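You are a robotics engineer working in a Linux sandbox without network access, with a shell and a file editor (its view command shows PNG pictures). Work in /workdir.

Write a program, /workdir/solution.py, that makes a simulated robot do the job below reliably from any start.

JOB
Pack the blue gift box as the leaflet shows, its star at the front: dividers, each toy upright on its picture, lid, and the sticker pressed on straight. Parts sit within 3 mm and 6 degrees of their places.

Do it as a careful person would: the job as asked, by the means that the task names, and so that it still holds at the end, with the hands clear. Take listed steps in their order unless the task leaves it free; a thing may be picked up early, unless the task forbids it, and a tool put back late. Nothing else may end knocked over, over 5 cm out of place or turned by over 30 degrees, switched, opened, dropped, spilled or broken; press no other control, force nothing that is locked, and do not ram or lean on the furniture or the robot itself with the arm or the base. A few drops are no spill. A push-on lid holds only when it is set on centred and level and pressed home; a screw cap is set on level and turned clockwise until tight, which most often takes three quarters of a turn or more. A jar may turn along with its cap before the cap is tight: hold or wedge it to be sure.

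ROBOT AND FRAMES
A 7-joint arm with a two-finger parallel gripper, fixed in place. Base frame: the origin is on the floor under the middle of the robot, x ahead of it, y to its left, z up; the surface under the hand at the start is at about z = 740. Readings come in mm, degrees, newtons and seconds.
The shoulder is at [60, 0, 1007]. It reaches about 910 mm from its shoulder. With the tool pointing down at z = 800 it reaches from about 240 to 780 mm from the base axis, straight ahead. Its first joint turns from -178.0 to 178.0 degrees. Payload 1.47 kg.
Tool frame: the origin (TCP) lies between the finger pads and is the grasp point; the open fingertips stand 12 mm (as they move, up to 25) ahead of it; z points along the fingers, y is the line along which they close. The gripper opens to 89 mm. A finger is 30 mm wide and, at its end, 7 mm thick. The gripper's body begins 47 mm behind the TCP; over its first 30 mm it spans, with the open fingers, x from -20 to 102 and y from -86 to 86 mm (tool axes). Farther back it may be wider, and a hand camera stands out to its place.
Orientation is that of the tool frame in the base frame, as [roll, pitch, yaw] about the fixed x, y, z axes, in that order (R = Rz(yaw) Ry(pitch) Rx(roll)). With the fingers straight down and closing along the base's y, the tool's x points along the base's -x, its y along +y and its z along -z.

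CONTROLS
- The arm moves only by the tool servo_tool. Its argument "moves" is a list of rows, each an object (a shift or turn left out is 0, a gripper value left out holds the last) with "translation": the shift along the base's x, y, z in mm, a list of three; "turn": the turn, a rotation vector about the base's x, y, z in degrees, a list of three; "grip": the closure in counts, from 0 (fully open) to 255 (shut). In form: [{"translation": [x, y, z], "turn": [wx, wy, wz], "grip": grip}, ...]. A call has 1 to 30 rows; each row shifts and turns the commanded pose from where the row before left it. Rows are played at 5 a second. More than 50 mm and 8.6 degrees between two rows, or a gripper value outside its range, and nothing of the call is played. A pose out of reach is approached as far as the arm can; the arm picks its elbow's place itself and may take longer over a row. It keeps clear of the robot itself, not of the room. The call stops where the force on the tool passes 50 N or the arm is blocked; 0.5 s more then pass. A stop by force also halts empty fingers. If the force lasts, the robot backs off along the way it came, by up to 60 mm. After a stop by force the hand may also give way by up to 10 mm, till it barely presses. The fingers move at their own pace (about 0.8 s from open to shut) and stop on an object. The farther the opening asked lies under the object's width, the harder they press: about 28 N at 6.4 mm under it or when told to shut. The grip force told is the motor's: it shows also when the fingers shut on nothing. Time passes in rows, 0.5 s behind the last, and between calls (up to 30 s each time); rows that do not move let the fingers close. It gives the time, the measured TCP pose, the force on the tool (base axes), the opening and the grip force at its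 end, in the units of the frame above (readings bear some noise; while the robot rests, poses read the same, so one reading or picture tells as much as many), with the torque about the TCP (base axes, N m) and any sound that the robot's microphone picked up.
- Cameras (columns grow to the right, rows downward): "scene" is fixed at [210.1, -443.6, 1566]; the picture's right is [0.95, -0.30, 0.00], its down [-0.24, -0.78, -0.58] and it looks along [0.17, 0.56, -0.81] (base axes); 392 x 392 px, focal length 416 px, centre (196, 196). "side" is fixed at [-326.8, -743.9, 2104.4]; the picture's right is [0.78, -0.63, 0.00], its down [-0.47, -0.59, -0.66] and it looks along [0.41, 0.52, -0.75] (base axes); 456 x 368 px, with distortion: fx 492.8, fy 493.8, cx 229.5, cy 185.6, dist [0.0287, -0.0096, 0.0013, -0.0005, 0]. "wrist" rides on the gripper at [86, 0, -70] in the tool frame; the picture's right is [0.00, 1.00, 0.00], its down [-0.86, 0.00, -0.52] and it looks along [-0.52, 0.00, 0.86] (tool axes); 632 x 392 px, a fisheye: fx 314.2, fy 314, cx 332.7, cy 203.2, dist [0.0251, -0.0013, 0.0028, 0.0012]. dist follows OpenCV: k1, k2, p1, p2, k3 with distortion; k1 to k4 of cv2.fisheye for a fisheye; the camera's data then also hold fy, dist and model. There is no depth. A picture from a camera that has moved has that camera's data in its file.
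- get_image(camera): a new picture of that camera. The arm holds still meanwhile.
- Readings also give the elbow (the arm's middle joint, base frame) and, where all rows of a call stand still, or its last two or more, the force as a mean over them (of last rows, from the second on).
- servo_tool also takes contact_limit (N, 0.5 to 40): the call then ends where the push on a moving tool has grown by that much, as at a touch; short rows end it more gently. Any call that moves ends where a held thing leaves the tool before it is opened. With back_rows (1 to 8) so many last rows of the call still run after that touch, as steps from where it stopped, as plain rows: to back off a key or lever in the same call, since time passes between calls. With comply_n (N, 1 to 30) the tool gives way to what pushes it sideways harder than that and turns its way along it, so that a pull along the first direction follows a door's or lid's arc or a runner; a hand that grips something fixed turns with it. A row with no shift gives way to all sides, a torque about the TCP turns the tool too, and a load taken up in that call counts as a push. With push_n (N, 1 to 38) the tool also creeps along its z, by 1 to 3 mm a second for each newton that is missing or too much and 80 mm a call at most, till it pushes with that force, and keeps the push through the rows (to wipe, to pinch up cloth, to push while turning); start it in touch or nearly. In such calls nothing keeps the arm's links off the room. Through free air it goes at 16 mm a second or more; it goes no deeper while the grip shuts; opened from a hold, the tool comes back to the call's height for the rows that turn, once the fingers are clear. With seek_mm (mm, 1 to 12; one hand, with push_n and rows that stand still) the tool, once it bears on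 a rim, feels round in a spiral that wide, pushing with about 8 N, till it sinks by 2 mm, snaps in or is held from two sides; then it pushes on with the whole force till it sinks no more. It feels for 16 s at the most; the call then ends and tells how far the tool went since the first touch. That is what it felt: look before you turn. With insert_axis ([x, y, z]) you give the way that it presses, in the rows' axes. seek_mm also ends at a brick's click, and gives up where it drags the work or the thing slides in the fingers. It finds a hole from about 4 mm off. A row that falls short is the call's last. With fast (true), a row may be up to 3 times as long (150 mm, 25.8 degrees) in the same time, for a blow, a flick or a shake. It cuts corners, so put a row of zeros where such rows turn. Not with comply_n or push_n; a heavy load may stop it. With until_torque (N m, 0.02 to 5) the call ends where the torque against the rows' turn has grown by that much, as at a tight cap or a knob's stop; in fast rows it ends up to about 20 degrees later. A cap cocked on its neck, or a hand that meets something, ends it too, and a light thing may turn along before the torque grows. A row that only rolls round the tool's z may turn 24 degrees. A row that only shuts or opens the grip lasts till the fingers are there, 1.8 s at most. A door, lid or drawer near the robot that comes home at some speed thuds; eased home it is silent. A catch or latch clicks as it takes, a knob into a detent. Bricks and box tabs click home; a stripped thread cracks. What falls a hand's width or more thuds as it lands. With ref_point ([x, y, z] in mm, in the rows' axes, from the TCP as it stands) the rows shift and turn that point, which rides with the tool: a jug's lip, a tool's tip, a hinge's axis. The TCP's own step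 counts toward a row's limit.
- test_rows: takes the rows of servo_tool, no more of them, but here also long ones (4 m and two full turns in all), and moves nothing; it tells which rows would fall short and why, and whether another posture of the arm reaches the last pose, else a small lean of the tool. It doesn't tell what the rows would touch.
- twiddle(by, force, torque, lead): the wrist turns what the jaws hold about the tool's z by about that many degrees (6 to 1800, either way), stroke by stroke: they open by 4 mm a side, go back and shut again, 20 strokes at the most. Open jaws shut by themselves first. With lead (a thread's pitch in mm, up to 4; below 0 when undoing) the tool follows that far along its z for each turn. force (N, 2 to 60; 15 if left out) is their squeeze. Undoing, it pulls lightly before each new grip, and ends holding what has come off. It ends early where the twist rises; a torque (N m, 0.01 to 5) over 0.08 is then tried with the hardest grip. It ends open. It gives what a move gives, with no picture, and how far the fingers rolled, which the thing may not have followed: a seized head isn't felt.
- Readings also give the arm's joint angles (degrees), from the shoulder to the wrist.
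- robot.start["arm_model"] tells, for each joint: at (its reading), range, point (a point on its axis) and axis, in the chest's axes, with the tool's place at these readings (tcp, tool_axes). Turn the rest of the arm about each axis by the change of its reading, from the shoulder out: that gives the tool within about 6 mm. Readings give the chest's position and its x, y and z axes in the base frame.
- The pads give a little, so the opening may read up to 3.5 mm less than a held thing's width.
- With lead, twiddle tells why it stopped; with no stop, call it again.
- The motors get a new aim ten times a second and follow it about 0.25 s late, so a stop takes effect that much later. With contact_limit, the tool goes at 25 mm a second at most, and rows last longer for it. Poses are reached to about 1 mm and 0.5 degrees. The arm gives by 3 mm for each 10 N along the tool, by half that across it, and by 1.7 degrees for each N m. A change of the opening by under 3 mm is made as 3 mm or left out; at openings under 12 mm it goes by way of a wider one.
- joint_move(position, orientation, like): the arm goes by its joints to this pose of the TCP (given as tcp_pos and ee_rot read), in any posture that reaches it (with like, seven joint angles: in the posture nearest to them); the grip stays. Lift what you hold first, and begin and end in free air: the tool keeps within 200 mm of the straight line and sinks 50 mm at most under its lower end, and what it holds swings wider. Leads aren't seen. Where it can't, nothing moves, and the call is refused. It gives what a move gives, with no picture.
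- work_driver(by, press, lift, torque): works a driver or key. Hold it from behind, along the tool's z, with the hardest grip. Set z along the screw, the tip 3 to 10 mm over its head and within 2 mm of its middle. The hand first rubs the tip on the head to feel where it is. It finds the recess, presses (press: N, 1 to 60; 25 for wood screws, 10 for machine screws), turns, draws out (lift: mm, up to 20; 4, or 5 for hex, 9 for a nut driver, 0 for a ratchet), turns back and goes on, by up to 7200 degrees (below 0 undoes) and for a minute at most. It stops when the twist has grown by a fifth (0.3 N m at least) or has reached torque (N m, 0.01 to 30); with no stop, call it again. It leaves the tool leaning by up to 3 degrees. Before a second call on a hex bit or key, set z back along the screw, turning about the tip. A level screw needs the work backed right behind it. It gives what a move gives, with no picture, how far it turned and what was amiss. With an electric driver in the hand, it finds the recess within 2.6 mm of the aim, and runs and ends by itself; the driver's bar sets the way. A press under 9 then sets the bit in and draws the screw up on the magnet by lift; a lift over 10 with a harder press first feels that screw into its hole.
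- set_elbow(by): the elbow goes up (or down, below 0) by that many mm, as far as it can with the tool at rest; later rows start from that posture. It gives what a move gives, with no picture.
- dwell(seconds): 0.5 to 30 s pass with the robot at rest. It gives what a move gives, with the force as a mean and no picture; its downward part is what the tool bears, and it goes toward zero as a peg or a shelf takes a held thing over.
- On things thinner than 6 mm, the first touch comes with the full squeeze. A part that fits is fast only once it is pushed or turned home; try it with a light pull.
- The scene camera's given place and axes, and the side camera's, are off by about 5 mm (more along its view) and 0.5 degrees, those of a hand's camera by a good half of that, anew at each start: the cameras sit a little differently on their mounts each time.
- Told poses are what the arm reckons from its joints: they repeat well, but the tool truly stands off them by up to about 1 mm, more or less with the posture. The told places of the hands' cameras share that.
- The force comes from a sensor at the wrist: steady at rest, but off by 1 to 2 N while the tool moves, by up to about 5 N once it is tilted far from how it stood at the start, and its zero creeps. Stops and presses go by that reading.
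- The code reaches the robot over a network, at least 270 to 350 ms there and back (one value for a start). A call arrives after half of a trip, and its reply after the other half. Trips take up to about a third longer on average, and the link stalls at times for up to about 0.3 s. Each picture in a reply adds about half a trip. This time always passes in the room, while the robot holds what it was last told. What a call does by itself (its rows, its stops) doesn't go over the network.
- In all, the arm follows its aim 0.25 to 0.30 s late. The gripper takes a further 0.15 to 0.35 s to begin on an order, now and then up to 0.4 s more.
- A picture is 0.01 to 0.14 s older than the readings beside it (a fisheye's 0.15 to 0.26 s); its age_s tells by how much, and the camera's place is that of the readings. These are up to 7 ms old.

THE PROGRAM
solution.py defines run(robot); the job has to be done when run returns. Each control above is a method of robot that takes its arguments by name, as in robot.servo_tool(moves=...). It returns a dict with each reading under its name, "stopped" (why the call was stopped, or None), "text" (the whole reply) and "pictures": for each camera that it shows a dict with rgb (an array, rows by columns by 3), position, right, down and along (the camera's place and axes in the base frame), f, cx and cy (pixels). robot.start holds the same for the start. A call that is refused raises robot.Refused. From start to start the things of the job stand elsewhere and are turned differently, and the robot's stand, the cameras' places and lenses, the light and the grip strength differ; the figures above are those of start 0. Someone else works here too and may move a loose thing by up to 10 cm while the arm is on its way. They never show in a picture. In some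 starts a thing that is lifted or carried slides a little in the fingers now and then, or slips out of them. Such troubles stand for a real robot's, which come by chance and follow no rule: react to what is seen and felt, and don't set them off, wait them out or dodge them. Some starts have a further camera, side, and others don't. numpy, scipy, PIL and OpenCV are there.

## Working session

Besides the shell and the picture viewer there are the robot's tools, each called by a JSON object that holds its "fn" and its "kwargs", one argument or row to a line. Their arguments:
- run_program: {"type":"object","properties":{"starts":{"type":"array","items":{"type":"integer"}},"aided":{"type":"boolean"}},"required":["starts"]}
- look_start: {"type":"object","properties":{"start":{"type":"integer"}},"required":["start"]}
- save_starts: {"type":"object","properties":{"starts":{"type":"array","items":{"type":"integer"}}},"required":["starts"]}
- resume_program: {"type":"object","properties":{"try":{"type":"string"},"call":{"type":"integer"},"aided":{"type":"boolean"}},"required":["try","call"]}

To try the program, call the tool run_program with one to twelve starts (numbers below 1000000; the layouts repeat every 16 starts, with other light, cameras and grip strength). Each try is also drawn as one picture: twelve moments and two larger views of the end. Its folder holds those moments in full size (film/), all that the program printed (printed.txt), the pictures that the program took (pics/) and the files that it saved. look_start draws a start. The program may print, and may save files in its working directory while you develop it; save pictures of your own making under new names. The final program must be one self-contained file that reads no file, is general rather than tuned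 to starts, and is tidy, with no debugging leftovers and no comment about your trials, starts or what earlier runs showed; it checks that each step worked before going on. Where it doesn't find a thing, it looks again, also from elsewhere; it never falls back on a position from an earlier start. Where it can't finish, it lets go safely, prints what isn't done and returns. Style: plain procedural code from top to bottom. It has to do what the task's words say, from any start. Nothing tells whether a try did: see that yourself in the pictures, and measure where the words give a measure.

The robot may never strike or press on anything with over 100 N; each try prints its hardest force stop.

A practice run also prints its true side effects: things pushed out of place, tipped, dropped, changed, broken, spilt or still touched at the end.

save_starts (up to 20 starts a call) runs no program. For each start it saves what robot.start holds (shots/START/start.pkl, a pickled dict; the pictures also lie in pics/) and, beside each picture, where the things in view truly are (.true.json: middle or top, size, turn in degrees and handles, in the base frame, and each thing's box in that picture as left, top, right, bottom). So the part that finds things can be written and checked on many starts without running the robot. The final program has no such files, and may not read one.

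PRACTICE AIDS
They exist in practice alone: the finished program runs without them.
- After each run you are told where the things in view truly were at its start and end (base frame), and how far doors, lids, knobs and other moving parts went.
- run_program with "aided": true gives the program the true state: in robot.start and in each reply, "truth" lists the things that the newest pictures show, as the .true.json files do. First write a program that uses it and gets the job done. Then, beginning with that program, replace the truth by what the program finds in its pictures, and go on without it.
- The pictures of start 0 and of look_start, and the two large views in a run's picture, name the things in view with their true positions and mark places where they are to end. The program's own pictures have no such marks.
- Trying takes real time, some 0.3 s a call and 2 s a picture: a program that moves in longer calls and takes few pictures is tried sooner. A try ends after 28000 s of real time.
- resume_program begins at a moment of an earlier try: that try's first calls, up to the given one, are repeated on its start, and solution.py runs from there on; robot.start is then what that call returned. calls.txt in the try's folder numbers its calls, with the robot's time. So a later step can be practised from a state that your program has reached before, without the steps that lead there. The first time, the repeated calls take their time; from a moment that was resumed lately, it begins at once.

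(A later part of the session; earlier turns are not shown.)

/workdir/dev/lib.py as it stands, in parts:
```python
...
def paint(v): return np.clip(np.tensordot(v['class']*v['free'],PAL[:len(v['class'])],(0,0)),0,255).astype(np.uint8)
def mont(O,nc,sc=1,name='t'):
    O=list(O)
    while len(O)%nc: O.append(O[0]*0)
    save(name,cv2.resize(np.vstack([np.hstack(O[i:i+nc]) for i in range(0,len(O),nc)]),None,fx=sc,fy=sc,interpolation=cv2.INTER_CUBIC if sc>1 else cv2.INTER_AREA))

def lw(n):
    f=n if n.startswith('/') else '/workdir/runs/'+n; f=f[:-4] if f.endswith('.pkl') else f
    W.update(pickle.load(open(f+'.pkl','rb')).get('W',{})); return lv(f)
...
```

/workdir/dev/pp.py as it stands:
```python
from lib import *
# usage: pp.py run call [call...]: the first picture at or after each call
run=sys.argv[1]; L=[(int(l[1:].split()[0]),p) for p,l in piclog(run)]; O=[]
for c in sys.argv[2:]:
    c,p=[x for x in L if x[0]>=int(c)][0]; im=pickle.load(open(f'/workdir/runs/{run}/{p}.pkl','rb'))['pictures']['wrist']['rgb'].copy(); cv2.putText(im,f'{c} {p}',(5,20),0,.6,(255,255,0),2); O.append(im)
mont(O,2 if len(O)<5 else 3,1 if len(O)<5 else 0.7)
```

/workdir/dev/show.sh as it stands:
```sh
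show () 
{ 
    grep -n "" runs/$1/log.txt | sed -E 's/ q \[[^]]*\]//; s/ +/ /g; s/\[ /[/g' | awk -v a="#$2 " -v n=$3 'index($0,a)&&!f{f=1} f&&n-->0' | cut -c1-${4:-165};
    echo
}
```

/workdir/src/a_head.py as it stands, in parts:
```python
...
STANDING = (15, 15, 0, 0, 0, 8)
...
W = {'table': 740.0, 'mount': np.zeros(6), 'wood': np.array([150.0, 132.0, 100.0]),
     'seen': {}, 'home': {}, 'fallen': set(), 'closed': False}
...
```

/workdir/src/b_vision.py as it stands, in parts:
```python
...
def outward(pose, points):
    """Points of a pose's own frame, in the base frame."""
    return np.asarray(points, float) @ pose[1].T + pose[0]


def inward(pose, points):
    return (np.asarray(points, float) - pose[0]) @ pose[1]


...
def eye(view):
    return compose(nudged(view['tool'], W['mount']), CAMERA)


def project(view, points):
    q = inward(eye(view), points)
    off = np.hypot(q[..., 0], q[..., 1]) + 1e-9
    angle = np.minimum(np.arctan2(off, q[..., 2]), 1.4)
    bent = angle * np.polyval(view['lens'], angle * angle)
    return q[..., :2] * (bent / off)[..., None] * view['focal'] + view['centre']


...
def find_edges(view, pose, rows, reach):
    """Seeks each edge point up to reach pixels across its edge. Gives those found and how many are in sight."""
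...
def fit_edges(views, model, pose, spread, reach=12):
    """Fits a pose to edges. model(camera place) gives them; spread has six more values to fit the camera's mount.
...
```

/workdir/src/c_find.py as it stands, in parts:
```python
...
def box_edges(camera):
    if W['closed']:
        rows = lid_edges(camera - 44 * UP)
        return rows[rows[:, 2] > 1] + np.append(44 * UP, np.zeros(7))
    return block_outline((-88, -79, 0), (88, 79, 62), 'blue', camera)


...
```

View /workdir/v/t.png

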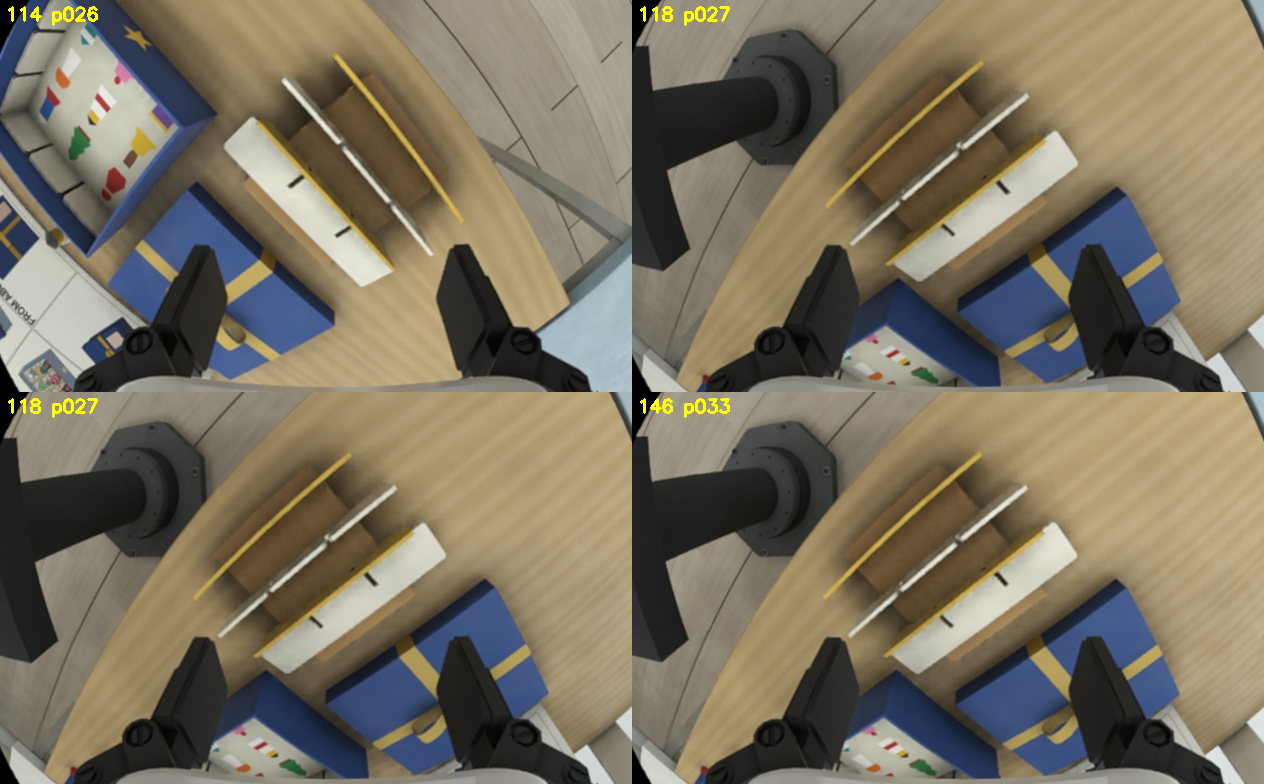

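```bash
cd /workdir; source dev/show.sh; show 036_start219 152 64 150 | grep -v "measure_load\|move<travel\|move<lift"; cd dev; python3 pp.py 036_start219 160 165 170 172
```

```text
212: #152 301s grip<open_to<locate [331.6, 495.1, 848.4] F [-0.4, -0.1, 0.0] w 20.0
214: #154 305s swing<travel<locate [37.5, 572.2, 929.6] F [0.2, 0.2, -0.1] w 20.0
216:#156 p023 locate<fit_divider 
217: refit left divider [34.2 577.2 780.4] [0. 0. 134.] d [-0. -1.7 0. ] q 0.70 TRUE [13.0, 598.0, 763.0] -46.0 tilt 0
219: #158 310s move<seize<take [37.9, 574.3, 820.8] F [0.2, 0.2, 0.2] w 20.0
220: #159 312s seize<take<fit_divider [38.2, 573.5, 791.6] F [-0.2, 0.1, 0.3] w 20.0
221: #160 314s grip<seize<take [37.9, 573.4, 791.6] F [-0.5, -0.1, 0.3] w 2.9
224: #163 320s carry<travel<line_up [266.2, 470.0, 882.9] F [0.0, 0.1, 0.1] w 2.9
226:#165 p024 line_up<fit_divider HELD short divider [27.6 0. 37.4] tilt 2 w 2.9
227: refit left divider None d None q 0.44 TRUE [236.0, 488.0, 852.0] -31.0 tilt 2
229: refit box [276.9 497.2 739.4] [0. 0. 59.] d [0.9 -0.7 0. ] q 0.97 TRUE [277.0, 497.0, 771.0] 59.0 tilt 0
230: #166 323s move<slip_between_walls<fit_divider [266.3, 471.4, 862.5] F [-0.2, -0.2, -0.5] w 2.9
231: #167 325s slip_between_walls<fit_divider [266.1, 471.4, 857.9] F [-0.1, -0.2, 0.6] w 2.9 STOP 6: the force on the tool changed by
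232: slip_between_walls False
235:#170 p025 line_up<fit_divider HELD short divider [26.4 -0.3 36.8] tilt 2 w 2.9
236: refit left divider None d None q 0.44 TRUE [238.0, 488.0, 852.0] -31.0 tilt 2
238: refit box [277.1 497.3 739.4] [0. 0. 59.] d [0.1 -0.2 0. ] q 0.96 TRUE [277.0, 497.0, 771.0] 59.0 tilt 0
239: #171 330s move<slip_between_walls<fit_divider [266.4, 472.0, 862.1] F [0.3, -0.1, -0.4] w 2.9
240: #172 332s slip_between_walls<fit_divider [266.8, 471.8, 856.5] F [-0.6, -0.2, 1.9] w 2.9 STOP 7: the force on the tool changed by
241: slip_between_walls False
244:#175 p026 line_up<fit_divider HELD short divider [27.2 -0.4 36.3] tilt 2 w 2.9
245: refit left divider None d None q 0.44 TRUE [237.0, 488.0, 852.0] -31.0 tilt 2
247: refit box [277.1 497.4 739.4] [0. 0. 59.] d [0.1 0. 0. ] q 0.97 TRUE [277.0, 497.0, 771.0] 59.0 tilt 0
248: #176 337s move<slip_between_walls<fit_divider [266.1, 471.4, 862.3] F [-0.3, -0.7, -0.2] w 2.9
249: #177 340s slip_between_walls<fit_divider [265.8, 470.9, 856.0] F [-0.2, 0.2, 0.3] w 2.9 STOP 7: the force on the tool changed by
250: slip_between_walls False
252:TROUBLE the left divider would not go in
254: #180 346s carry<travel<free_hand [37.5, 573.3, 895.7] F [-0.4, 0.1, 0.1] w 2.9
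256: #182 353s move<sink<free_hand [37.8, 572.9, 797.4] F [0.0, -0.5, 0.2] w 2.9
257: #183 355s move<sink<free_hand [38.3, 573.8, 793.3] F [-0.4, 0.1, 0.5] w 2.9 STOP 7: the force on the tool changed by
258: sink 1.7
259: #184 357s grip<open_to<let_go [37.8, 572.7, 793.0] F [-0.2, -0.1, 0.0] w 12.8
262: #187 362s grip<open_to<locate [38.1, 572.5, 870.7] F [-0.1, 0.3, -0.1] w 20.0
264:#189 p027 locate<fit_divider 
265: refit left divider [34.5 577.5 780.4] [0. 0. 134.] d [0. -0.4 0. ] q 0.71 TRUE [14.0, 598.0, 763.0] -46.0 tilt 0
267: #191 366s move<seize<take [37.9, 573.0, 818.6] F [0.2, -0.2, 0.1] w 20.0
268: #192 368s seize<take<fit_divider [38.1, 573.0, 791.2] F [-0.2, -0.1, -0.1] w 20.0
269: #193 370s grip<seize<take [38.1, 572.8, 791.0] F [-0.2, -0.2, 0.0] w 2.9
272: #196 376s carry<travel<line_up [267.4, 470.2, 882.2] F [-0.1, -0.1, -0.1] w 2.9
274:#198 p028 line_up<fit_divider HELD short divider [27.7 -0. 34.4] tilt 0 w 2.9
275: refit left divider None d None q 0.44 TRUE [238.0, 488.0, 854.0] -31.0 tilt 0
```

View /workdir/v/t.png

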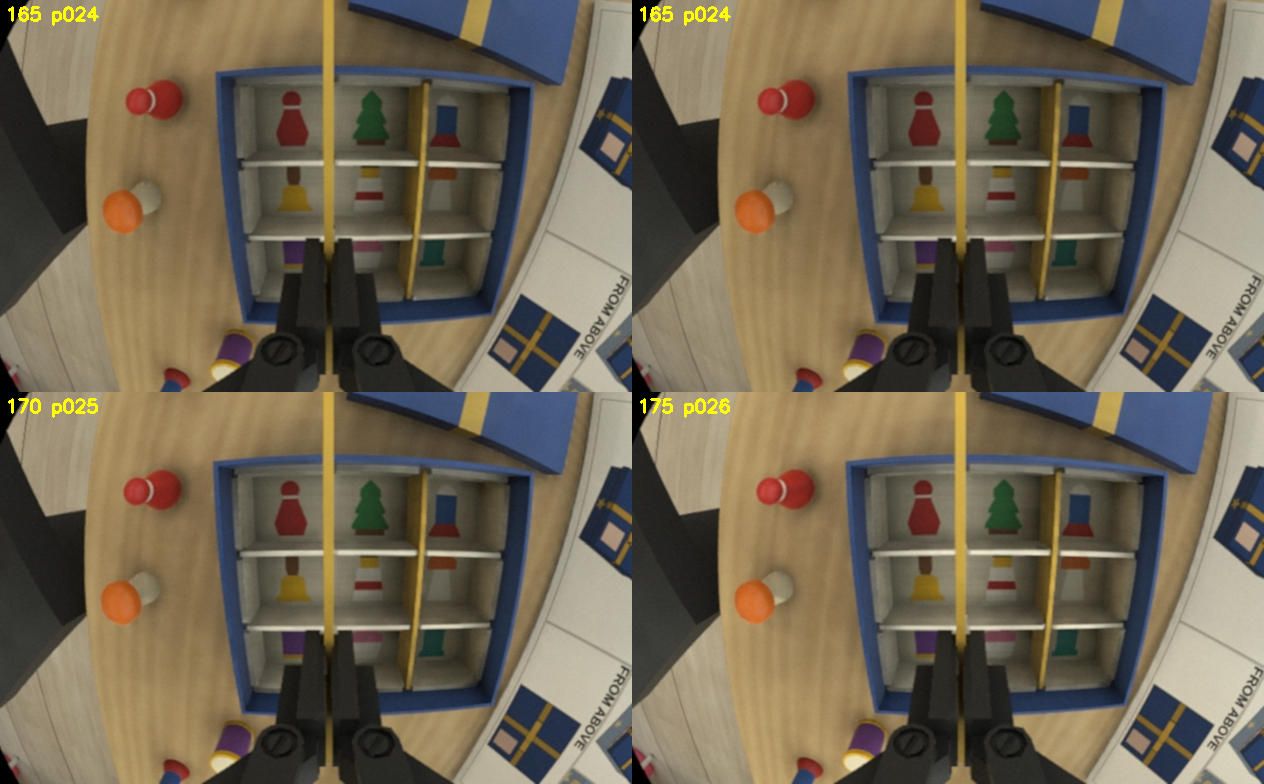

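```bash
cd /workdir; source dev/show.sh; show 036_start222 176 100 150 | grep -v "measure_load\|move<travel\|move<lift\|grip<open"
```

```text
245:#177 p026 locate<find_toy<pack_toy 
246: refit rocket [511.6 495.1 766.1] [0. 0. 0.] d [1.6 3.1 0. ] q 0.59 TRUE [509.0, 492.0, 766.0] 171.0 tilt 0
247: find_toy rocket 135.8 
250: #180 363s move<seize<take [512.1, 495.9, 831.5] F [0.1, -0.2, 0.4] w 36.0
251: #181 366s seize<take<pack_toy [511.9, 495.2, 803.3] F [0.1, -0.1, 0.8] w 36.0
252: #182 368s grip<seize<take [511.8, 495.5, 802.2] F [0.4, -0.2, 0.7] w 22.0
255: #185 376s carry<travel<line_up [374.6, 498.8, 891.7] F [0.0, 0.0, 0.1] w 22.0
257:#187 p027 line_up<pack_toy HELD wooden rocket [3. -0.2 35.7] tilt 0 w 22.0
259: refit box [302. 495.8 740.1] [0. 0. -40.1] d [0.7 -0.1 0. ] q 1.00 TRUE [302.0, 496.0, 771.0] -40.0 tilt 0
260: #188 379s move<pack_toy [375.7, 498.2, 869.3] F [0.1, 0.0, 0.6] w 22.0
261: #189 384s move<sink<pack_toy [375.2, 498.2, 813.7] F [0.3, -0.2, 0.4] w 22.0
262: #190 386s move<sink<pack_toy [375.2, 498.2, 806.3] F [0.5, -0.1, 0.8] w 22.0 STOP 8: the force on the tool changed by
263: sink -0.7
269:#196 p028 locate<find_toy<settle_toy 
270: refit rocket [378.3 500.4 770.1] [0. 0. -40.1] d [-0.2 3.1 0. ] q 0.04 TRUE [378.0, 500.0, 770.0] 51.0 tilt 0
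271: refit box [302.2 496.2 740.1] [0. 0. -40.] d [-0.2 0.4 0. ] q 1.00 TRUE [302.0, 496.0, 771.0] -40.0 tilt 0
272: find_toy rocket 2.6 ERR [0.1 2.6] true [0.1 2.4]
275: #199 399s move<seize<settle_toy [375.1, 498.1, 835.3] F [0.4, 0.3, 0.5] w 30.8
276: #200 401s seize<settle_toy<pack_toy [375.8, 498.4, 818.7] F [-0.2, -0.7, 1.9] w 30.8 STOP 6: the force on the tool changed by
277:TROUBLE the fingers met something at the rocket
283:#206 p029 locate<find_toy<pack_toy 
284: refit rocket [378.9 501.2 770.1] [0. 0. -40.1] d [-0.1 1. 0. ] q 0.02 TRUE [378.0, 501.0, 770.0] 51.0 tilt 0
285: refit box [302.9 496.9 740.1] [0. 0. -39.9] d [0.1 0.9 0. ] q 1.00 TRUE [302.0, 497.0, 771.0] -40.0 tilt 0
286: find_toy rocket 2.5 ERR [0.1 2.5] true [0.2 2.3]
289: #209 414s move<seize<take [376.5, 501.7, 834.5] F [0.1, -0.1, 0.3] w 30.8
290: #210 416s seize<take<pack_toy [377.0, 502.1, 805.8] F [0.2, 0.2, 0.5] w 30.8
291: #211 418s grip<seize<take [377.0, 502.1, 806.2] F [0.2, -0.1, 0.7] w 22.0
295:#215 p030 line_up<pack_toy HELD wooden rocket [0. -1.3 35.2] tilt 5 w 22.0
297: refit box [302.9 496.7 740.1] [0. 0. -39.8] d [0.2 -0.1 0. ] q 1.00 TRUE [302.0, 497.0, 771.0] -40.0 tilt 0
298: #216 425s move<pack_toy [376.8, 498.4, 867.6] F [0.3, -0.1, 0.6] w 22.0
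299: #217 430s move<sink<pack_toy [376.6, 499.1, 813.1] F [-0.3, -0.1, 0.5] w 22.0
300: #218 432s move<sink<pack_toy [376.9, 499.3, 807.3] F [-0.2, -0.3, 1.2] w 22.0 STOP 9: the force on the tool changed by
301: sink 0.4
307:#224 p031 locate<find_toy<settle_toy 
308: refit rocket [375. 499.9 770.1] [0. 0. -39.8] d [-2.3 -0.9 0. ] q -0.03 TRUE [375.0, 499.0, 770.0] 50.0 tilt 0
309: refit box [303.4 496.7 740.1] [0. 0. -40.] d [0.4 0.4 0. ] q 0.99 TRUE [303.0, 497.0, 771.0] -40.0 tilt 0
310: find_toy rocket 3.0 ERR [-2.8 -1.1] true [-1.6 -1.7]
313: #227 445s move<seize<settle_toy [376.3, 498.8, 835.9] F [-0.1, 0.0, 0.8] w 30.8
314: #228 447s seize<settle_toy<pack_toy [376.4, 498.5, 807.0] F [0.1, 0.2, 0.8] w 30.8
315: #229 449s grip<seize<settle_toy [376.5, 498.5, 807.2] F [0.0, 0.0, 1.1] w 22.0
317: #231 451s move<sink<settle_toy [379.3, 497.8, 813.2] F [0.0, 0.2, 0.5] w 22.0
318: #232 454s move<sink<settle_toy [379.7, 498.3, 807.1] F [0.2, 0.3, 1.1] w 22.0 STOP 9: the force on the tool changed by
319: sink -0.2
325:#238 p032 locate<find_toy<settle_toy 
326: refit rocket [381.5 496.3 770.1] [0. 0. -40.] d [4.6 0.3 0. ] q 0.02 TRUE [381.0, 496.0, 770.0] 49.0 tilt 0
327: refit box [305.4 495.5 740.1] [0. 0. -40.6] d [2.3 0.4 0. ] q 1.00 TRUE [305.0, 496.0, 771.0] -41.0 tilt 0
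328: find_toy rocket 1.8 ERR [1.7 0.6] true [2.2 -0.1]
331: #241 466s move<seize<settle_toy [379.7, 497.9, 835.6] F [0.5, 0.1, 0.5] w 30.8
332: #242 469s seize<settle_toy<pack_toy [379.9, 497.7, 806.8] F [0.1, -0.1, 0.4] w 30.8
333: #243 470s grip<seize<settle_toy [379.7, 497.7, 806.5] F [0.1, -0.3, 0.7] w 22.0
335: #245 473s move<sink<settle_toy [377.5, 499.3, 812.8] F [0.2, 0.1, 0.4] w 22.0
336: #246 475s move<sink<settle_toy [377.6, 498.6, 806.4] F [0.2, -0.1, 0.8] w 22.0 STOP 7: the force on the tool changed by
337: sink -0.7
343:#252 p033 locate<find_toy<settle_toy 
```

```bash
cd /workdir; source dev/show.sh; show 036_start222 398 100 150 | grep -v "measure_load\|move<travel\|move<lift\|grip<open"; cd dev; python3 pp.py 036_start222 191 408 415 428 445 466
```

```text
544: #398 740s swing<travel<locate [491.6, 504.9, 929.9] F [-0.1, 0.8, 0.7] w 60.1
546:#400 p053 locate<find_toy<pack_toy 
547: refit cupcake [440.4 546.9 766.1] [0. 0. 0.] d [-1.1 -0.1 0. ] q 0.86 TRUE [440.0, 547.0, 766.0] 68.0 tilt 0
548: find_toy cupcake 189.3 
551: #403 748s move<seize<take [440.6, 547.6, 832.2] F [0.1, 0.3, 0.8] w 36.0
552: #404 750s seize<take<pack_toy [440.6, 547.0, 803.5] F [0.1, 0.2, 0.7] w 36.0
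553: #405 753s grip<seize<take [440.7, 547.4, 803.6] F [0.0, -0.1, 2.6] w 21.1
556: #408 760s carry<travel<line_up [273.5, 457.5, 891.6] F [0.3, -0.2, 0.0] w 9.2
558:#410 p054 line_up<pack_toy HELD wooden cupcake [-0.6 0.7 45.3] tilt 0 w 9.2
560: refit box [305.3 495.4 740.1] [0. 0. -40.6] d [0.3 -0.3 0. ] q 0.96 TRUE [305.0, 496.0, 771.0] -41.0 tilt 0
561: #411 763s move<pack_toy [274.1, 457.8, 869.0] F [0.6, -0.2, 0.5] w 9.2
562: #412 768s move<sink<pack_toy [274.5, 458.1, 815.3] F [0.1, -0.1, 2.7] w 9.2
563: #413 769s move<sink<pack_toy [274.4, 457.8, 815.3] F [0.1, 0.1, 1.3] w 9.2 STOP 3: the force on the tool changed by
564: sink 8.3
567:#416 p055 line_up<pack_toy HELD wooden cupcake [0.2 1.1 44.2] tilt 1 w 9.2
569: refit box [303.7 495.8 740.1] [0. 0. -40.6] d [-1.5 -0.7 0. ] q 0.63 TRUE [305.0, 496.0, 771.0] -41.0 tilt 0
570: #417 774s move<pack_toy [272.0, 459.9, 869.3] F [-0.2, 0.3, 0.2] w 9.2
571: #418 779s move<sink<pack_toy [272.2, 459.8, 815.1] F [0.5, -0.6, 3.1] w 9.2
572: #419 781s move<sink<pack_toy [272.4, 460.2, 815.3] F [0.4, 0.1, 0.9] w 9.2 STOP 3: the force on the tool changed by
573: sink 8.3
575:TROUBLE the cupcake would not go in
577: #422 788s carry<travel<free_hand [440.3, 545.5, 878.2] F [0.6, 0.0, 0.3] w 9.2
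579: #424 795s move<sink<free_hand [440.8, 546.4, 811.5] F [0.5, -0.6, 4.4] w 9.2
580: #425 797s move<sink<free_hand [441.0, 546.3, 811.4] F [0.4, -0.4, 0.9] w 9.2 STOP 4: the force on the tool changed by
581: sink 8.4
587:#431 p056 locate<find_toy<pack_toy 
588: refit cupcake [440.9 545.7 766.1] [0. 0. 0.] d [0.5 -1.2 0. ] q 0.86 TRUE [441.0, 546.0, 766.0] 64.0 tilt 0
589: find_toy cupcake 189.3 
592: #434 811s move<seize<take [440.6, 545.4, 831.8] F [0.0, 0.2, 0.7] w 35.6
593: #435 814s seize<take<pack_toy [440.3, 544.7, 802.6] F [0.2, 0.4, 0.7] w 35.6
594: #436 815s grip<seize<take [440.4, 544.8, 802.8] F [0.1, 0.5, 0.7] w 21.1
597: #439 822s carry<travel<line_up [272.5, 458.7, 891.9] F [0.5, 0.3, 0.1] w 21.1
599:#441 p057 line_up<pack_toy HELD wooden cupcake [0.4 0.5 36.7] tilt 0 w 21.1
601: refit box [300.9 496.4 740.1] [0. 0. -40.6] d [-2.4 -1.4 0. ] q 0.59 TRUE [305.0, 496.0, 771.0] -41.0 tilt 0
602: #442 825s move<pack_toy [270.8, 461.4, 869.1] F [-0.1, -0.2, 0.0] w 21.1
603: #443 830s move<sink<pack_toy [271.7, 461.7, 813.3] F [0.2, 0.0, 0.3] w 21.1
604: #444 833s move<sink<pack_toy [272.0, 461.9, 807.1] F [0.0, -0.1, 0.8] w 21.1 STOP 9: the force on the tool changed by
605: sink 0.1
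611:#450 p058 locate<find_toy<settle_toy 
612: refit cupcake [273.2 462.3 770.1] [0. 0. -40.6] d [1.1 1. 0. ] q 0.67 TRUE [273.0, 462.0, 770.0] -12.0 tilt 0
613: refit box [292.8 497. 740.1] [0. 0. -40.6] d [-5.8 -4.4 0. ] q 0.74 TRUE [305.0, 496.0, 771.0] -41.0 tilt 0
616: #453 847s swing<travel<locate [312.6, 537.4, 930.4] F [0.1, 0.3, 0.3] w 88.8
618:#455 p059 locate<find_box<find_toy 
619: refit box None d None q 0.41 TRUE [305.0, 496.0, 771.0] -41.0 tilt 0
620: #456 851s swing<travel<views_about [335.5, 477.0, 973.5] F [0.1, 0.2, 0.5] w 88.8
622:#458 p060 views_about<outlooks<guesses 
623: #459 859s swing<travel<views_about [272.3, 454.0, 973.8] F [0.5, -0.2, 0.4] w 88.8
625:#461 p061 views_about<outlooks<guesses 
626: #462 864s swing<travel<views_about [249.6, 517.6, 973.4] F [0.2, 0.3, 0.8] w 88.8
628:#464 p062 views_about<outlooks<guesses 
629: seek box [([305.0, 495.0], 0.8)]
630: #465 870s swing<travel<locate [325.9, 535.4, 930.0] F [0.5, -0.2, 0.3] w 88.8
632:#467 p063 locate<find_box<find_toy 
633: refit box [305.4 495.5 739.5] [0. 0. 139.5] d [-0.4 -0.6 0. ] q 1.00 TRUE [305.0, 496.0, 771.0] -41.0 tilt 0
634: find_toy cupcake 18.5 ERR [-1.6 23.5] true [-1.3 23.2]
635:TROUBLE the cupcake is not on its picture
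640: #472 880s swing<travel<locate [231.2, 411.2, 930.2] F [-0.1, 0.5, 0.7] w 60.1
642:#474 p064 locate<find_toy<pack_toy 
643: refit cupcake [273.3 462.8 770.1] [0. 0. -40.6] d [-0.2 0.4 0. ] q 0.66 TRUE [273.0, 462.0, 770.0] -12.0 tilt 0
```

View /workdir/v/t.png

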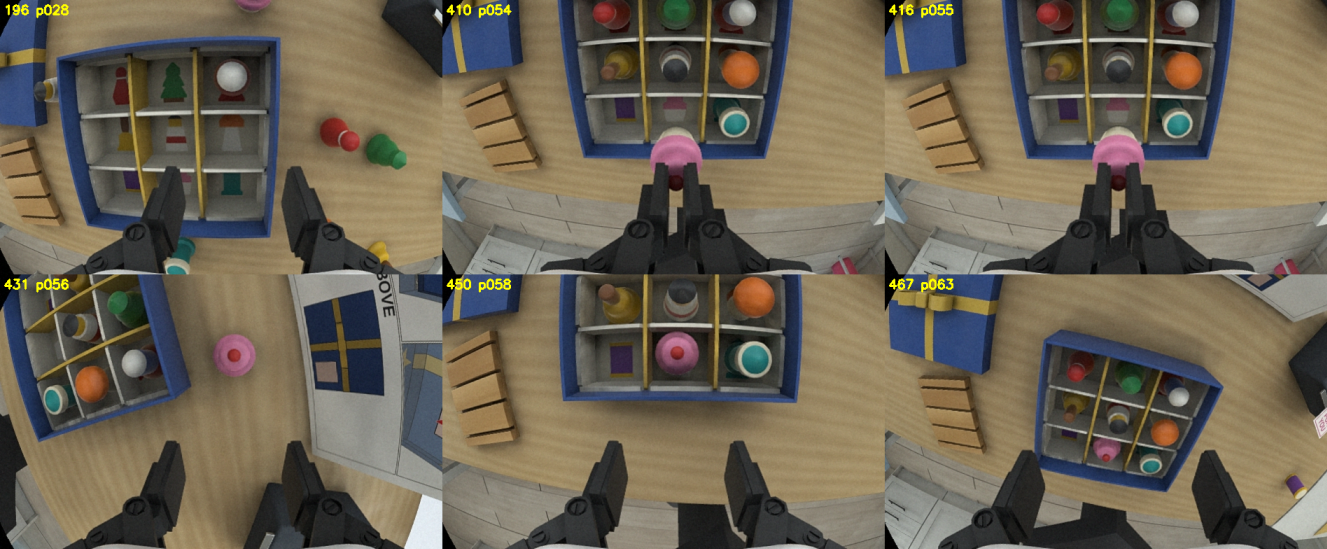

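```bash
cd /workdir/dev; grep -n "refit lighthouse" -B1 ../runs/036_start223/log.txt | cut -c1-170 | tail -8; tail -22 ../runs/036_start223/log.txt | cut -c1-150; python3 - <<'E'
from lib import *
O=[]
for p in ('p054','p055','p058'):
    v=lw('036_start222/'+p); box=W['seen']['box']; print(inward(box,eye(v)[0]), W['wood'])
    rows=box_edges(inward(box,eye(v)[0])); pts,pix,n,ins=find_edges(v,box,rows,16)
    im=paint(v).copy()
    for q in project(v,outward(box,rows[:,:3])): cv2.circle(im,tuple(q.astype(int)),1,(0,0,0),-1)
    for q in pix: cv2.circle(im,tuple(q.astype(int)),1,(255,0,0),-1)
    O.append(im[:260,130:500]); print(fit_edges([v],box_edges,box,STANDING,16))
v=lw('036_start222/p026'); O.append(v['raw'][:260,130:500]); print(eye(v)[0])
mont(O,2,1.8)
E
```

```text
367-#268 p037 locate<find_toy<pack_toy 
368:    refit lighthouse [449.8  76.5 766.3] [0. 0. 0.] d [-1.2  0.5  0. ] q 0.54 TRUE [449.0, 76.0, 766.0] -87.0 tilt 0
--
391-#287 p039 locate<find_toy<settle_toy 
392:    refit lighthouse [477.3 243.7 770.3] [  0.    0.  -90.7] d [-0.2  0.5  0. ] q 0.65 TRUE [477.0, 243.0, 770.0] -102.0 tilt 0
--
569-#411 p057 locate<find_toy<pack_toy 
570:    refit lighthouse [477.2 243.1 768.2] [  0.    0.  -90.8] d [-0.6 -0.9  0. ] q 0.63 TRUE [477.0, 243.0, 770.0] -102.0 tilt 0
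 #416 744s grip<seize<take [477.5, 243.3, 804.8] F [-0.2, 0.6, 0.4] w 19.2 q [28, 16, 1, 125, -1, 38, 31]
 #417 746s move<lift<take [477.4, 243.1, 834.7] F [0.0, -0.1, -0.1] w 19.2 q [28, 13, 2, 124, 0, 42, 31]
 #418 748s move<lift<take [477.2, 242.8, 886.9] F [0.4, 0.4, -0.2] w 19.2 q [28, 7, 2, 121, 0, 50, 31]
 #419 749s move<travel<line_up [474.8, 240.5, 878.5] F [-0.2, 0.4, 0.0] w 19.2 q [28, 8, 2, 122, 0, 49, 31]
#420 p058 line_up<pack_toy HELD wooden lighthouse [-0.9  0.4 34.5] tilt 0 w 19.2
    measure_load lighthouse [ 0.   0.  36.9] [180.   0. 180.]
    refit box [477.8 234.8 740.3] [  0.   0. -91.] d [5.4 3.3 0. ] q 0.59 TRUE [477.0, 243.0, 771.0] -91.0 tilt 0
 #421 750s move<travel<line_up [477.9, 234.7, 860.1] F [-0.4, 0.6, 0.2] w 19.2 q [27, 9, 1, 124, 0, 46, 30]
#422 p059 line_up<pack_toy HELD wooden lighthouse [-1.  -0.3 34.1] tilt 0 w 19.2
    measure_load lighthouse [ 0.   0.  36.9] [180.   0. 180.]
    refit box None d None q 0.34 TRUE [477.0, 243.0, 771.0] -91.0 tilt 0
 #423 754s carry<travel<locate [520.7, 256.3, 921.5] F [-0.4, 0.5, 0.0] w 19.2 q [25, 13, 4, 107, -1, 59, 0]
 #424 755s move<travel<locate [520.4, 256.2, 921.5] F [-0.4, 0.5, -0.2] w 19.2 q [25, 13, 4, 107, -1, 59, 0]
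#425 p060 locate<find_box<line_up HELD wooden lighthouse [-1.2 -0.4 33.5] tilt 0 w 19.2
    refit box [481.  251.6 740.3] [  0.    0.  -90.8] d [-16.1   2.6   0. ] q 0.50 TRUE [477.0, 243.0, 771.0] -91.0 tilt 0
 #426 756s move<travel<locate [523.2, 274.3, 921.9] F [0.3, 0.4, -0.1] w 19.2 q [26, 15, 5, 105, -1, 59, 0]
#427 p061 locate<find_box<line_up HELD wooden lighthouse [-1.2 -0.3 33.9] tilt 0 w 19.2
    refit box [481.  248.2 740.3] [  0.    0.  -91.1] d [3.3 0.  0. ] q 0.58 TRUE [477.0, 243.0, 771.0] -91.0 tilt 0
 #428 759s carry<travel<line_up [481.3, 249.0, 922.1] F [0.1, 0.3, -0.3] w 19.2 q [28, 6, 2, 117, 0, 56, 31]
 #429 761s move<travel<line_up [481.2, 248.8, 834.6] F [-0.2, 0.0, -0.1] w 19.2 q [30, 14, 0, 122, 0, 43, 31]
#430 p062 line_up<pack_toy HELD wooden lighthouse [-1.2  0.8 34.6] tilt 0 w 19.2
    measure_load lighthouse [ 0.   0.  36.9] [180.   0. 180.]
[  1.4   39.51 226.47] [151.65 131.88  95.48]
((array([305.31, 495.42, 740.1 ]), array([[ 0.76,  0.65,  0.  ],
       [-0.65,  0.76,  0.  ],
       [ 0.  ,  0.  ,  1.  ]])), np.float64(0.9622641509433962), array([0.14, 0.15, 0.12]))
[ -0.35  38.13 227.69] [158.32 137.61  99.8 ]
((array([303.7 , 495.82, 740.1 ]), array([[ 0.75,  0.64,  0.  ],
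       [-0.64,  0.75,  0.  ],
       [ 0.  ,  0.  ,  1.  ]])), np.float64(0.6296296296296297), array([0.11, 0.15, 0.11]))
[  0.16 -41.41 210.15] [150.08 130.54  95.12]
((array([292.77, 496.99, 740.1 ]), array([[ 0.67,  0.59,  0.  ],
       [-0.57,  0.69,  0.  ],
       [ 0.  ,  0.  ,  1.  ]])), np.float64(0.7368421052631579), array([0.14, 0.09, 0.09]))
[479.89 463.53 950.22]
```

View /workdir/v/t.png

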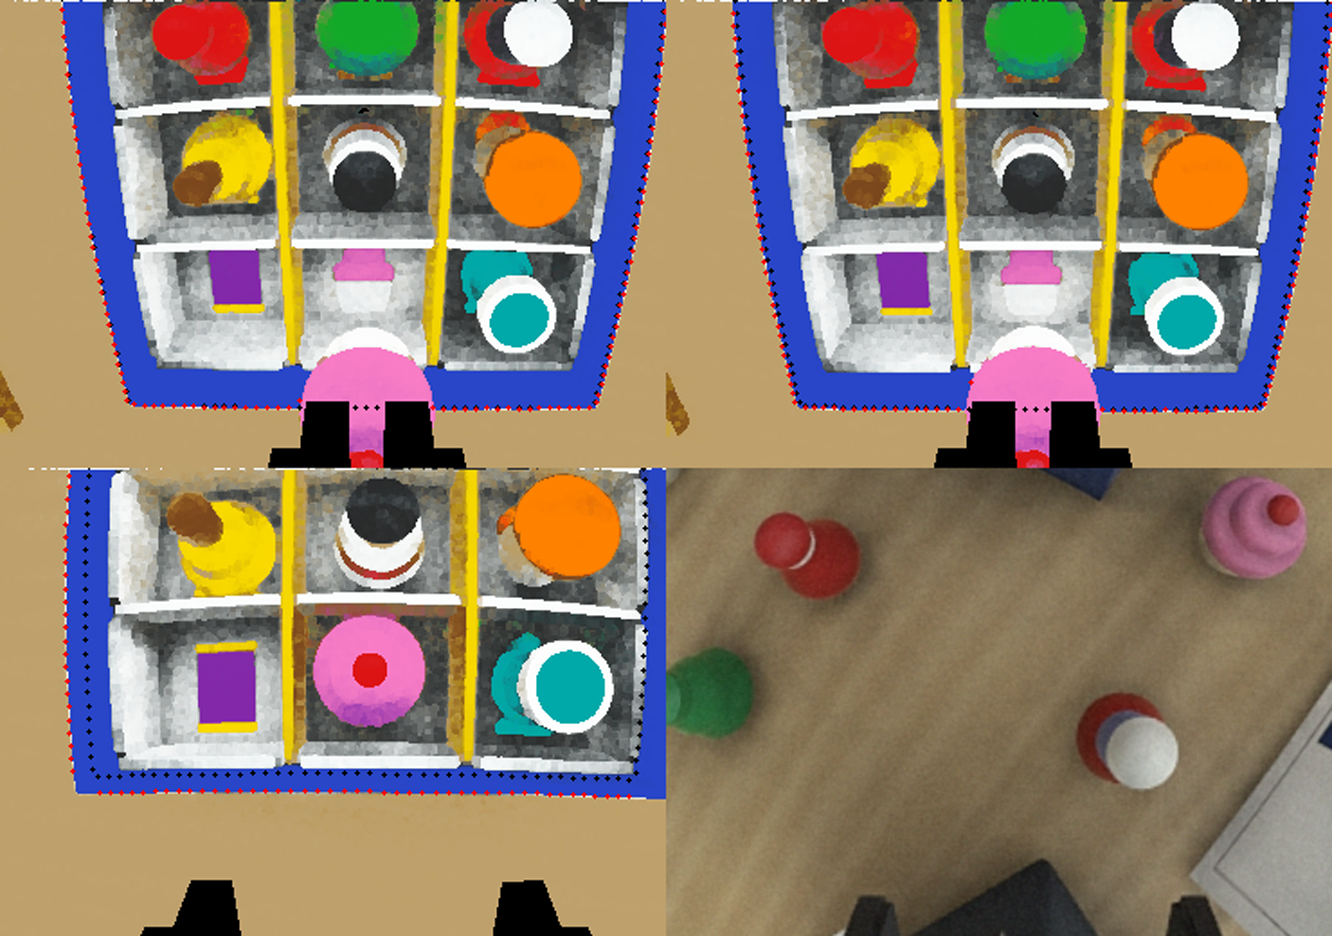

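```bash
cd /workdir; source dev/show.sh; show 036_start224 222 28 150 | grep -v "measure_load\|move<travel\|move<lift\|grip<open"; show 036_start224 405 36 150 | grep -v "measure_load\|move<travel\|move<lift\|grip<open"; show 036_start224 517 16 150; for k in rocket tree skittle toadstool lighthouse bell tower cupcake drum; do echo $k $(grep -h "find_toy $k .*ERR" runs/03[16]_start*/log.txt runs/025*/log.txt | sed -E 's/.*ERR (\[[^]]*\]).*/\1/; s/ +/ /g' | head -16); done
```

```text
308: #223 427s move<seize<take [332.2, -241.5, 831.1] F [0.1, 0.2, 0.0] w 31.6
309: #224 429s seize<take<pack_toy [332.7, -241.2, 802.6] F [0.0, 0.2, 0.1] w 31.6
310: #225 430s grip<seize<take [332.6, -241.0, 802.5] F [-0.1, 0.2, 0.0] w 16.8
313: #228 439s carry<travel<line_up [530.0, 218.7, 891.0] F [-0.1, 0.0, -0.2] w 17.2
315:#230 p031 line_up<pack_toy HELD wooden skittle [-0.8 3.8 36. ] tilt 13 w 17.2
317: refit box [479.7 164. 739.8] [0. 0. -90.] d [0. -0.4 0. ] q 0.99 TRUE [480.0, 165.0, 771.0] -90.0 tilt 0
318: #231 442s move<pack_toy [530.0, 218.7, 867.7] F [0.1, 0.1, -0.1] w 17.2
319: #232 446s move<sink<pack_toy [529.6, 218.7, 813.0] F [-0.1, 0.0, -0.1] w 17.2
320: #233 449s move<sink<pack_toy [530.1, 219.0, 808.8] F [0.0, 0.1, 0.4] w 17.2 STOP 7: the force on the tool changed by
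321: sink 2.1
327:#239 p032 locate<find_toy<settle_toy 
328: refit skittle [526.4 212.2 769.8] [0. 0. -90.] d [7.3 -2.8 0. ] q 0.47 TRUE [529.0, 209.0, 770.0] -135.0 tilt 0
330:#241 p033 locate<find_toy<settle_toy 
331: refit skittle [528.2 209.1 769.8] [0. 0. -90.] d [3.1 1.8 0. ] q 0.46 TRUE [529.0, 209.0, 770.0] -135.0 tilt 0
332: refit box [480. 164.5 739.8] [0. 0. -90.] d [-0.5 0.3 0. ] q 0.99 TRUE [480.0, 165.0, 771.0] -90.0 tilt 0
333: find_toy skittle 10.9 ERR [10.8 -1.2] true [11.5 -0.5]
334:TROUBLE the skittle is not on its picture

555: #406 743s carry<travel<line_up [428.7, 213.6, 894.0] F [0.2, -0.5, -0.2] w 32.0
557:#408 p054 line_up<pack_toy HELD wooden drum [0.2 0.3 42. ] tilt 5 w 32.0
559: refit box [479.2 163.3 739.8] [0. 0. -90.1] d [0.1 -0. 0. ] q 0.91 TRUE [480.0, 164.0, 771.0] -90.0 tilt 0
560: #409 746s move<pack_toy [429.3, 213.6, 871.2] F [0.6, -0.2, -0.1] w 32.0
561: #410 751s move<sink<pack_toy [429.8, 212.7, 816.7] F [0.2, -0.4, -0.3] w 32.0
562: #411 753s move<sink<pack_toy [430.4, 213.1, 810.5] F [0.0, -0.6, 0.5] w 32.0 STOP 7: the force on the tool changed by
563: sink 1.0
569: #417 765s swing<travel<locate [486.2, 183.6, 929.8] F [0.5, -0.5, -0.1] w 60.4
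571:#419 p055 locate<find_toy<settle_toy 
572: refit drum [429.3 217.9 769.8] [0. 0. -90.1] d [1.2 -0.4 0. ] q 0.86 TRUE [430.0, 218.0, 767.0] -72.0 tilt 0
573: refit box [479.3 163.5 739.8] [0. 0. -90.1] d [-0.2 0.1 0. ] q 0.96 TRUE [480.0, 164.0, 771.0] -90.0 tilt 0
574: find_toy drum 1.8 ERR [0.7 -1.2] true [1.1 -1.1]
577: #422 774s swing<travel<seize [430.5, 213.3, 929.8] F [0.4, -0.6, 0.0] w 40.4
579: #424 776s move<seize<settle_toy [430.7, 213.5, 839.0] F [0.2, -0.5, 0.1] w 40.4
580: #425 778s seize<settle_toy<pack_toy [430.6, 213.0, 810.4] F [0.2, -0.6, 0.1] w 40.4
581: #426 780s grip<seize<settle_toy [430.6, 212.8, 810.6] F [0.4, -0.7, 0.4] w 32.0
583: #428 782s move<sink<settle_toy [430.9, 215.3, 816.9] F [0.2, -0.7, -0.2] w 32.0
584: #429 785s move<sink<settle_toy [432.4, 214.7, 814.2] F [0.9, -1.6, 2.8] w 0.0 STOP 8: the force on the tool changed by
585:TROUBLE the drum slipped out of the fingers

701:#517 p080 views_about<search<recover 
702: any_pose drum [430.7 225.9 771.6] -> [431.7 225. 771.6] [-4.6 6.5 -0.2] 0.45
703: #518 965s grip<open_to<locate [422.1, 235.9, 901.8] F [0.3, -0.3, 0.0] w 60.0
704: #519 966s move<travel<locate [474.7, 174.1, 863.1] F [0.3, -0.2, 0.0] w 60.0
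705:#520 p081 locate<find_toy<pack_toy 
706: refit drum [434.5 227.2 769.8] [0. 0. 0.] d [2.8 2.2 0. ] q 0.87 TRUE [434.0, 227.0, 767.0] -62.0 tilt 0
707: refit box [481.8 161.3 739.8] [0. 0. -90.1] d [1.5 3.7 0. ] q 0.67 TRUE [480.0, 164.0, 771.0] -90.0 tilt 0
708: find_toy drum 8.4 ERR [-16.4 -2.3] true [-13.2 -0.9]
709: #521 969s grip<open_to<pack_toy [475.1, 174.0, 863.1] F [0.4, -0.3, -0.1] w 40.0
710: #522 970s move<lift<travel [474.3, 174.0, 930.5] F [0.2, -0.2, 0.0] w 40.0
711: #523 973s swing<travel<seize [431.4, 227.5, 929.5] F [0.4, -0.2, -0.1] w 40.0
712: #524 974s move<travel<seize [431.9, 227.1, 870.3] F [0.3, -0.2, 0.0] w 40.0
713: #525 975s move<seize<take [432.0, 227.5, 837.9] F [0.3, -0.2, 0.0] w 40.0
714: #526 977s seize<take<pack_toy [432.0, 227.3, 821.5] F [-0.4, -0.5, 1.0] w 40.0 STOP 6: the force on the tool changed by
715:TROUBLE the fingers met something at the drum
716: #527 978s grip<open_to<let_go [432.3, 227.4, 821.8] F [0.9, -0.2, 0.1] w 50.0

rocket [-0.9 -0. ] [-1.1 -1.5] [-0.9 -1.3] [0.7 0.1] [-0.1 -0.1] [-0.2 0.1] [-0.4 0.3] [ 0.7 -0.7] [-0.7 -0.9] [ 0.3 -0.1] [0.1 2.6] [0.1 2.5] [-2.8 -1.1] [1.7 0.6] [-2.5 -0.2] [-2.2 -0.2]
tree [-0.8 -0.4] [-1.4 0.1] [-1. 0.2] [0.5 0.4] [-0.6 -0.3] [-0.7 -0.4] [ 2.2 -0.8] [ 2.1 -0.9] [-0.2 -0.1] [ 0.1 -0.5] [0.1 1.6] [ 0.9 -0.3] [-0.4 -0.5] [-0.3 -0.7] [0. 0.3] [-0.7 -0.4]
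skittle [ 1.8 -1.2] [ 1.9 -1.2] [ 0. -1.2] [-0.4 -0.7] [-0.7 -0.3] [1. 0.] [-0.3 -0.6] [-0.1 -0.6] [ 1.9 -0.6] [-0.3 0.2] [-8.2 7.1] [ 0.2 -0.6] [-1.1 0.6] [-1. 0.5] [10.8 -1.2] [10.9 -1. ]
toadstool [0.5 0.2] [-0.7 -1. ] [-0.2 -0.8] [0.3 0.2] [-0.6 0.2] [-0.5 0.2] [ 0.4 -0.2] [ 1.7 -1. ] [0. 0.2] [0.9 0.5] [1.4 0.2] [ 0.3 -0.9] [ 0.5 -0.4] [-0.4 -0.3] [-0.7 1.1]
lighthouse [-0.6 1. ] [-1.2 -0. ] [-1.1 -0.3] [0.8 0.1] [-1.1 0.2] [-1.1 0.2] [ 1.7 -0. ] [-1.4 -0.2] [ 0.3 -0.7] [ 0.1 -0.2] [-2.8 2.5] [0.3 0.5] [-0.3 0.4] [-0.5 0.4]
bell [-0.6 -0.1] [ 0.4 -0.9] [ 0.4 -0.8] [0.1 0.7] [-0.8 0.7] [-0.6 0.7] [0.3 0.3] [ 0.9 -0.3] [ 1.5 -0.2] [1.6 1.1] [ 0.2 -0.6] [ 0. -0.4] [ 0.1 -0.7] [0.1 0.4]
tower [-0.6 -0.5] [-0.3 0.4] [-0.2 0.3] [1.2 0.1] [-0.1 -0. ] [-0. -0.3] [ 1.3 -1.4] [-0.3 -1. ] [0.2 0.8] [-0.4 -0.4] [ 0.5 -1.1] [-0.3 -1. ] [-0.2 0.3]
cupcake [-0.6 -0.9] [-0.5 -0.9] [-0.4 -0.4] [-0.3 -0.4] [ 2.3 -0.5] [ 1.4 -0.8] [-0.1 -0.4] [-1.6 23.5] [0.1 0.1] [0.6 0.4] [-0.2 -0.6] [-1.1 -0.1]
drum [-0.2 -0.1] [-0. 0.1] [0.8 0.9] [0.5 0.7] [ 2.2 -0.3] [ 2.1 -0.5] [ 2. -0.3] [ 2.2 -0.6] [ 2.3 -0.5] [ 2. -0.6] [5.7 1.1] [ 0.6 -0.1] [0.9 0.4] [ 0.7 -1.2] [-16.4 -2.3] [1.2 1.5]
```

```bash
cd /workdir; source dev/show.sh; grep -n "any_pose" runs/036_start225/log.txt | head -20 | sed -E 's/ +/ /g' | cut -c1-120; cd dev; python3 pp.py 036_start225 258 262 265 268 270 274
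```

```text
362: any_pose toadstool [ 288. -108. 766.] -> [ 285.1 -109.8 763.3] [-170.2 37.5 44.2] 0.03
363: any_pose toadstool [453. 123. 766.] -> [401.3 104.6 768.6] [-157.4 -9.6 -169.8] 0.03
364: any_pose toadstool [294. 252. 766.] -> [192. 254.3 784.5] [-107.7 -76.5 129.2] 0.03
365: any_pose toadstool [480. 126. 766.] -> [478.5 123.1 759.1] [-156.7 64.5 5.6] 0.12
366: any_pose toadstool [519. 21. 766.] -> [528.4 17.9 764.9] [-164.6 27.8 -175.9] 0.02
367: any_pose toadstool [453. 150. 766.] -> [454.4 141.7 771. ] [-174.1 19.6 -178.9] 0.31
368: any_pose toadstool [458.3 137.5 766. ] -> [454.6 141.9 771.8] [-176.1 19.6 -179.3] 0.31
369: any_pose toadstool [457.6 137.7 770. ] -> [454.9 142.2 771.1] [-174.1 20.3 -178.8] 0.31
370: any_pose toadstool [444. 191.5 770. ] -> [454.1 141.9 772.6] [160.8 -5.5 60.4] 0.31
371: any_pose toadstool [430.4 245.3 770. ] -> [410.4 220. 796.8] [-174. -17.3 120.6] 0.03
372: any_pose toadstool [409.6 125.6 770. ] -> [321.3 102.3 762.2] [ 164.3 -27.9 -176.9] 0.01
373: any_pose toadstool [396. 179.4 770. ] -> [413.1 205.3 757.5] [ 100.9 42.4 -133. ] 0.04
374: any_pose toadstool [382.4 233.2 770. ] -> [431.4 169.2 763.4] [178.8 20.7 101.3] 0.05
386: any_pose toadstool [454.6 141.9 771.8] -> [454.5 142. 770.9] [169.8 16.9 136.9] 0.34
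399: any_pose toadstool [478.5 123.1 759.1] -> [432.2 146.2 758.7] [110.8 -20.2 159. ] 0.03
419: any_pose toadstool [459. 123. 766.] -> [454.9 140.7 766.8] [175.8 16.9 135.9] 0.23
420: any_pose toadstool [297. -99. 766.] -> [ 292.7 -105.5 765.7] [-155.3 15.3 81.8] 0.02
421: any_pose toadstool [747. 435. 766.] -> [775. 419.2 764.4] [161. -27.4 179.5] 0.13
422: any_pose toadstool [288. 261. 766.] -> [283.6 184.2 762.7] [-165.1 22.5 131.5] 0.02
423: any_pose toadstool [519. 21. 766.] -> [524.6 12.3 764.7] [-169.3 33.5 134.1] 0.02
```

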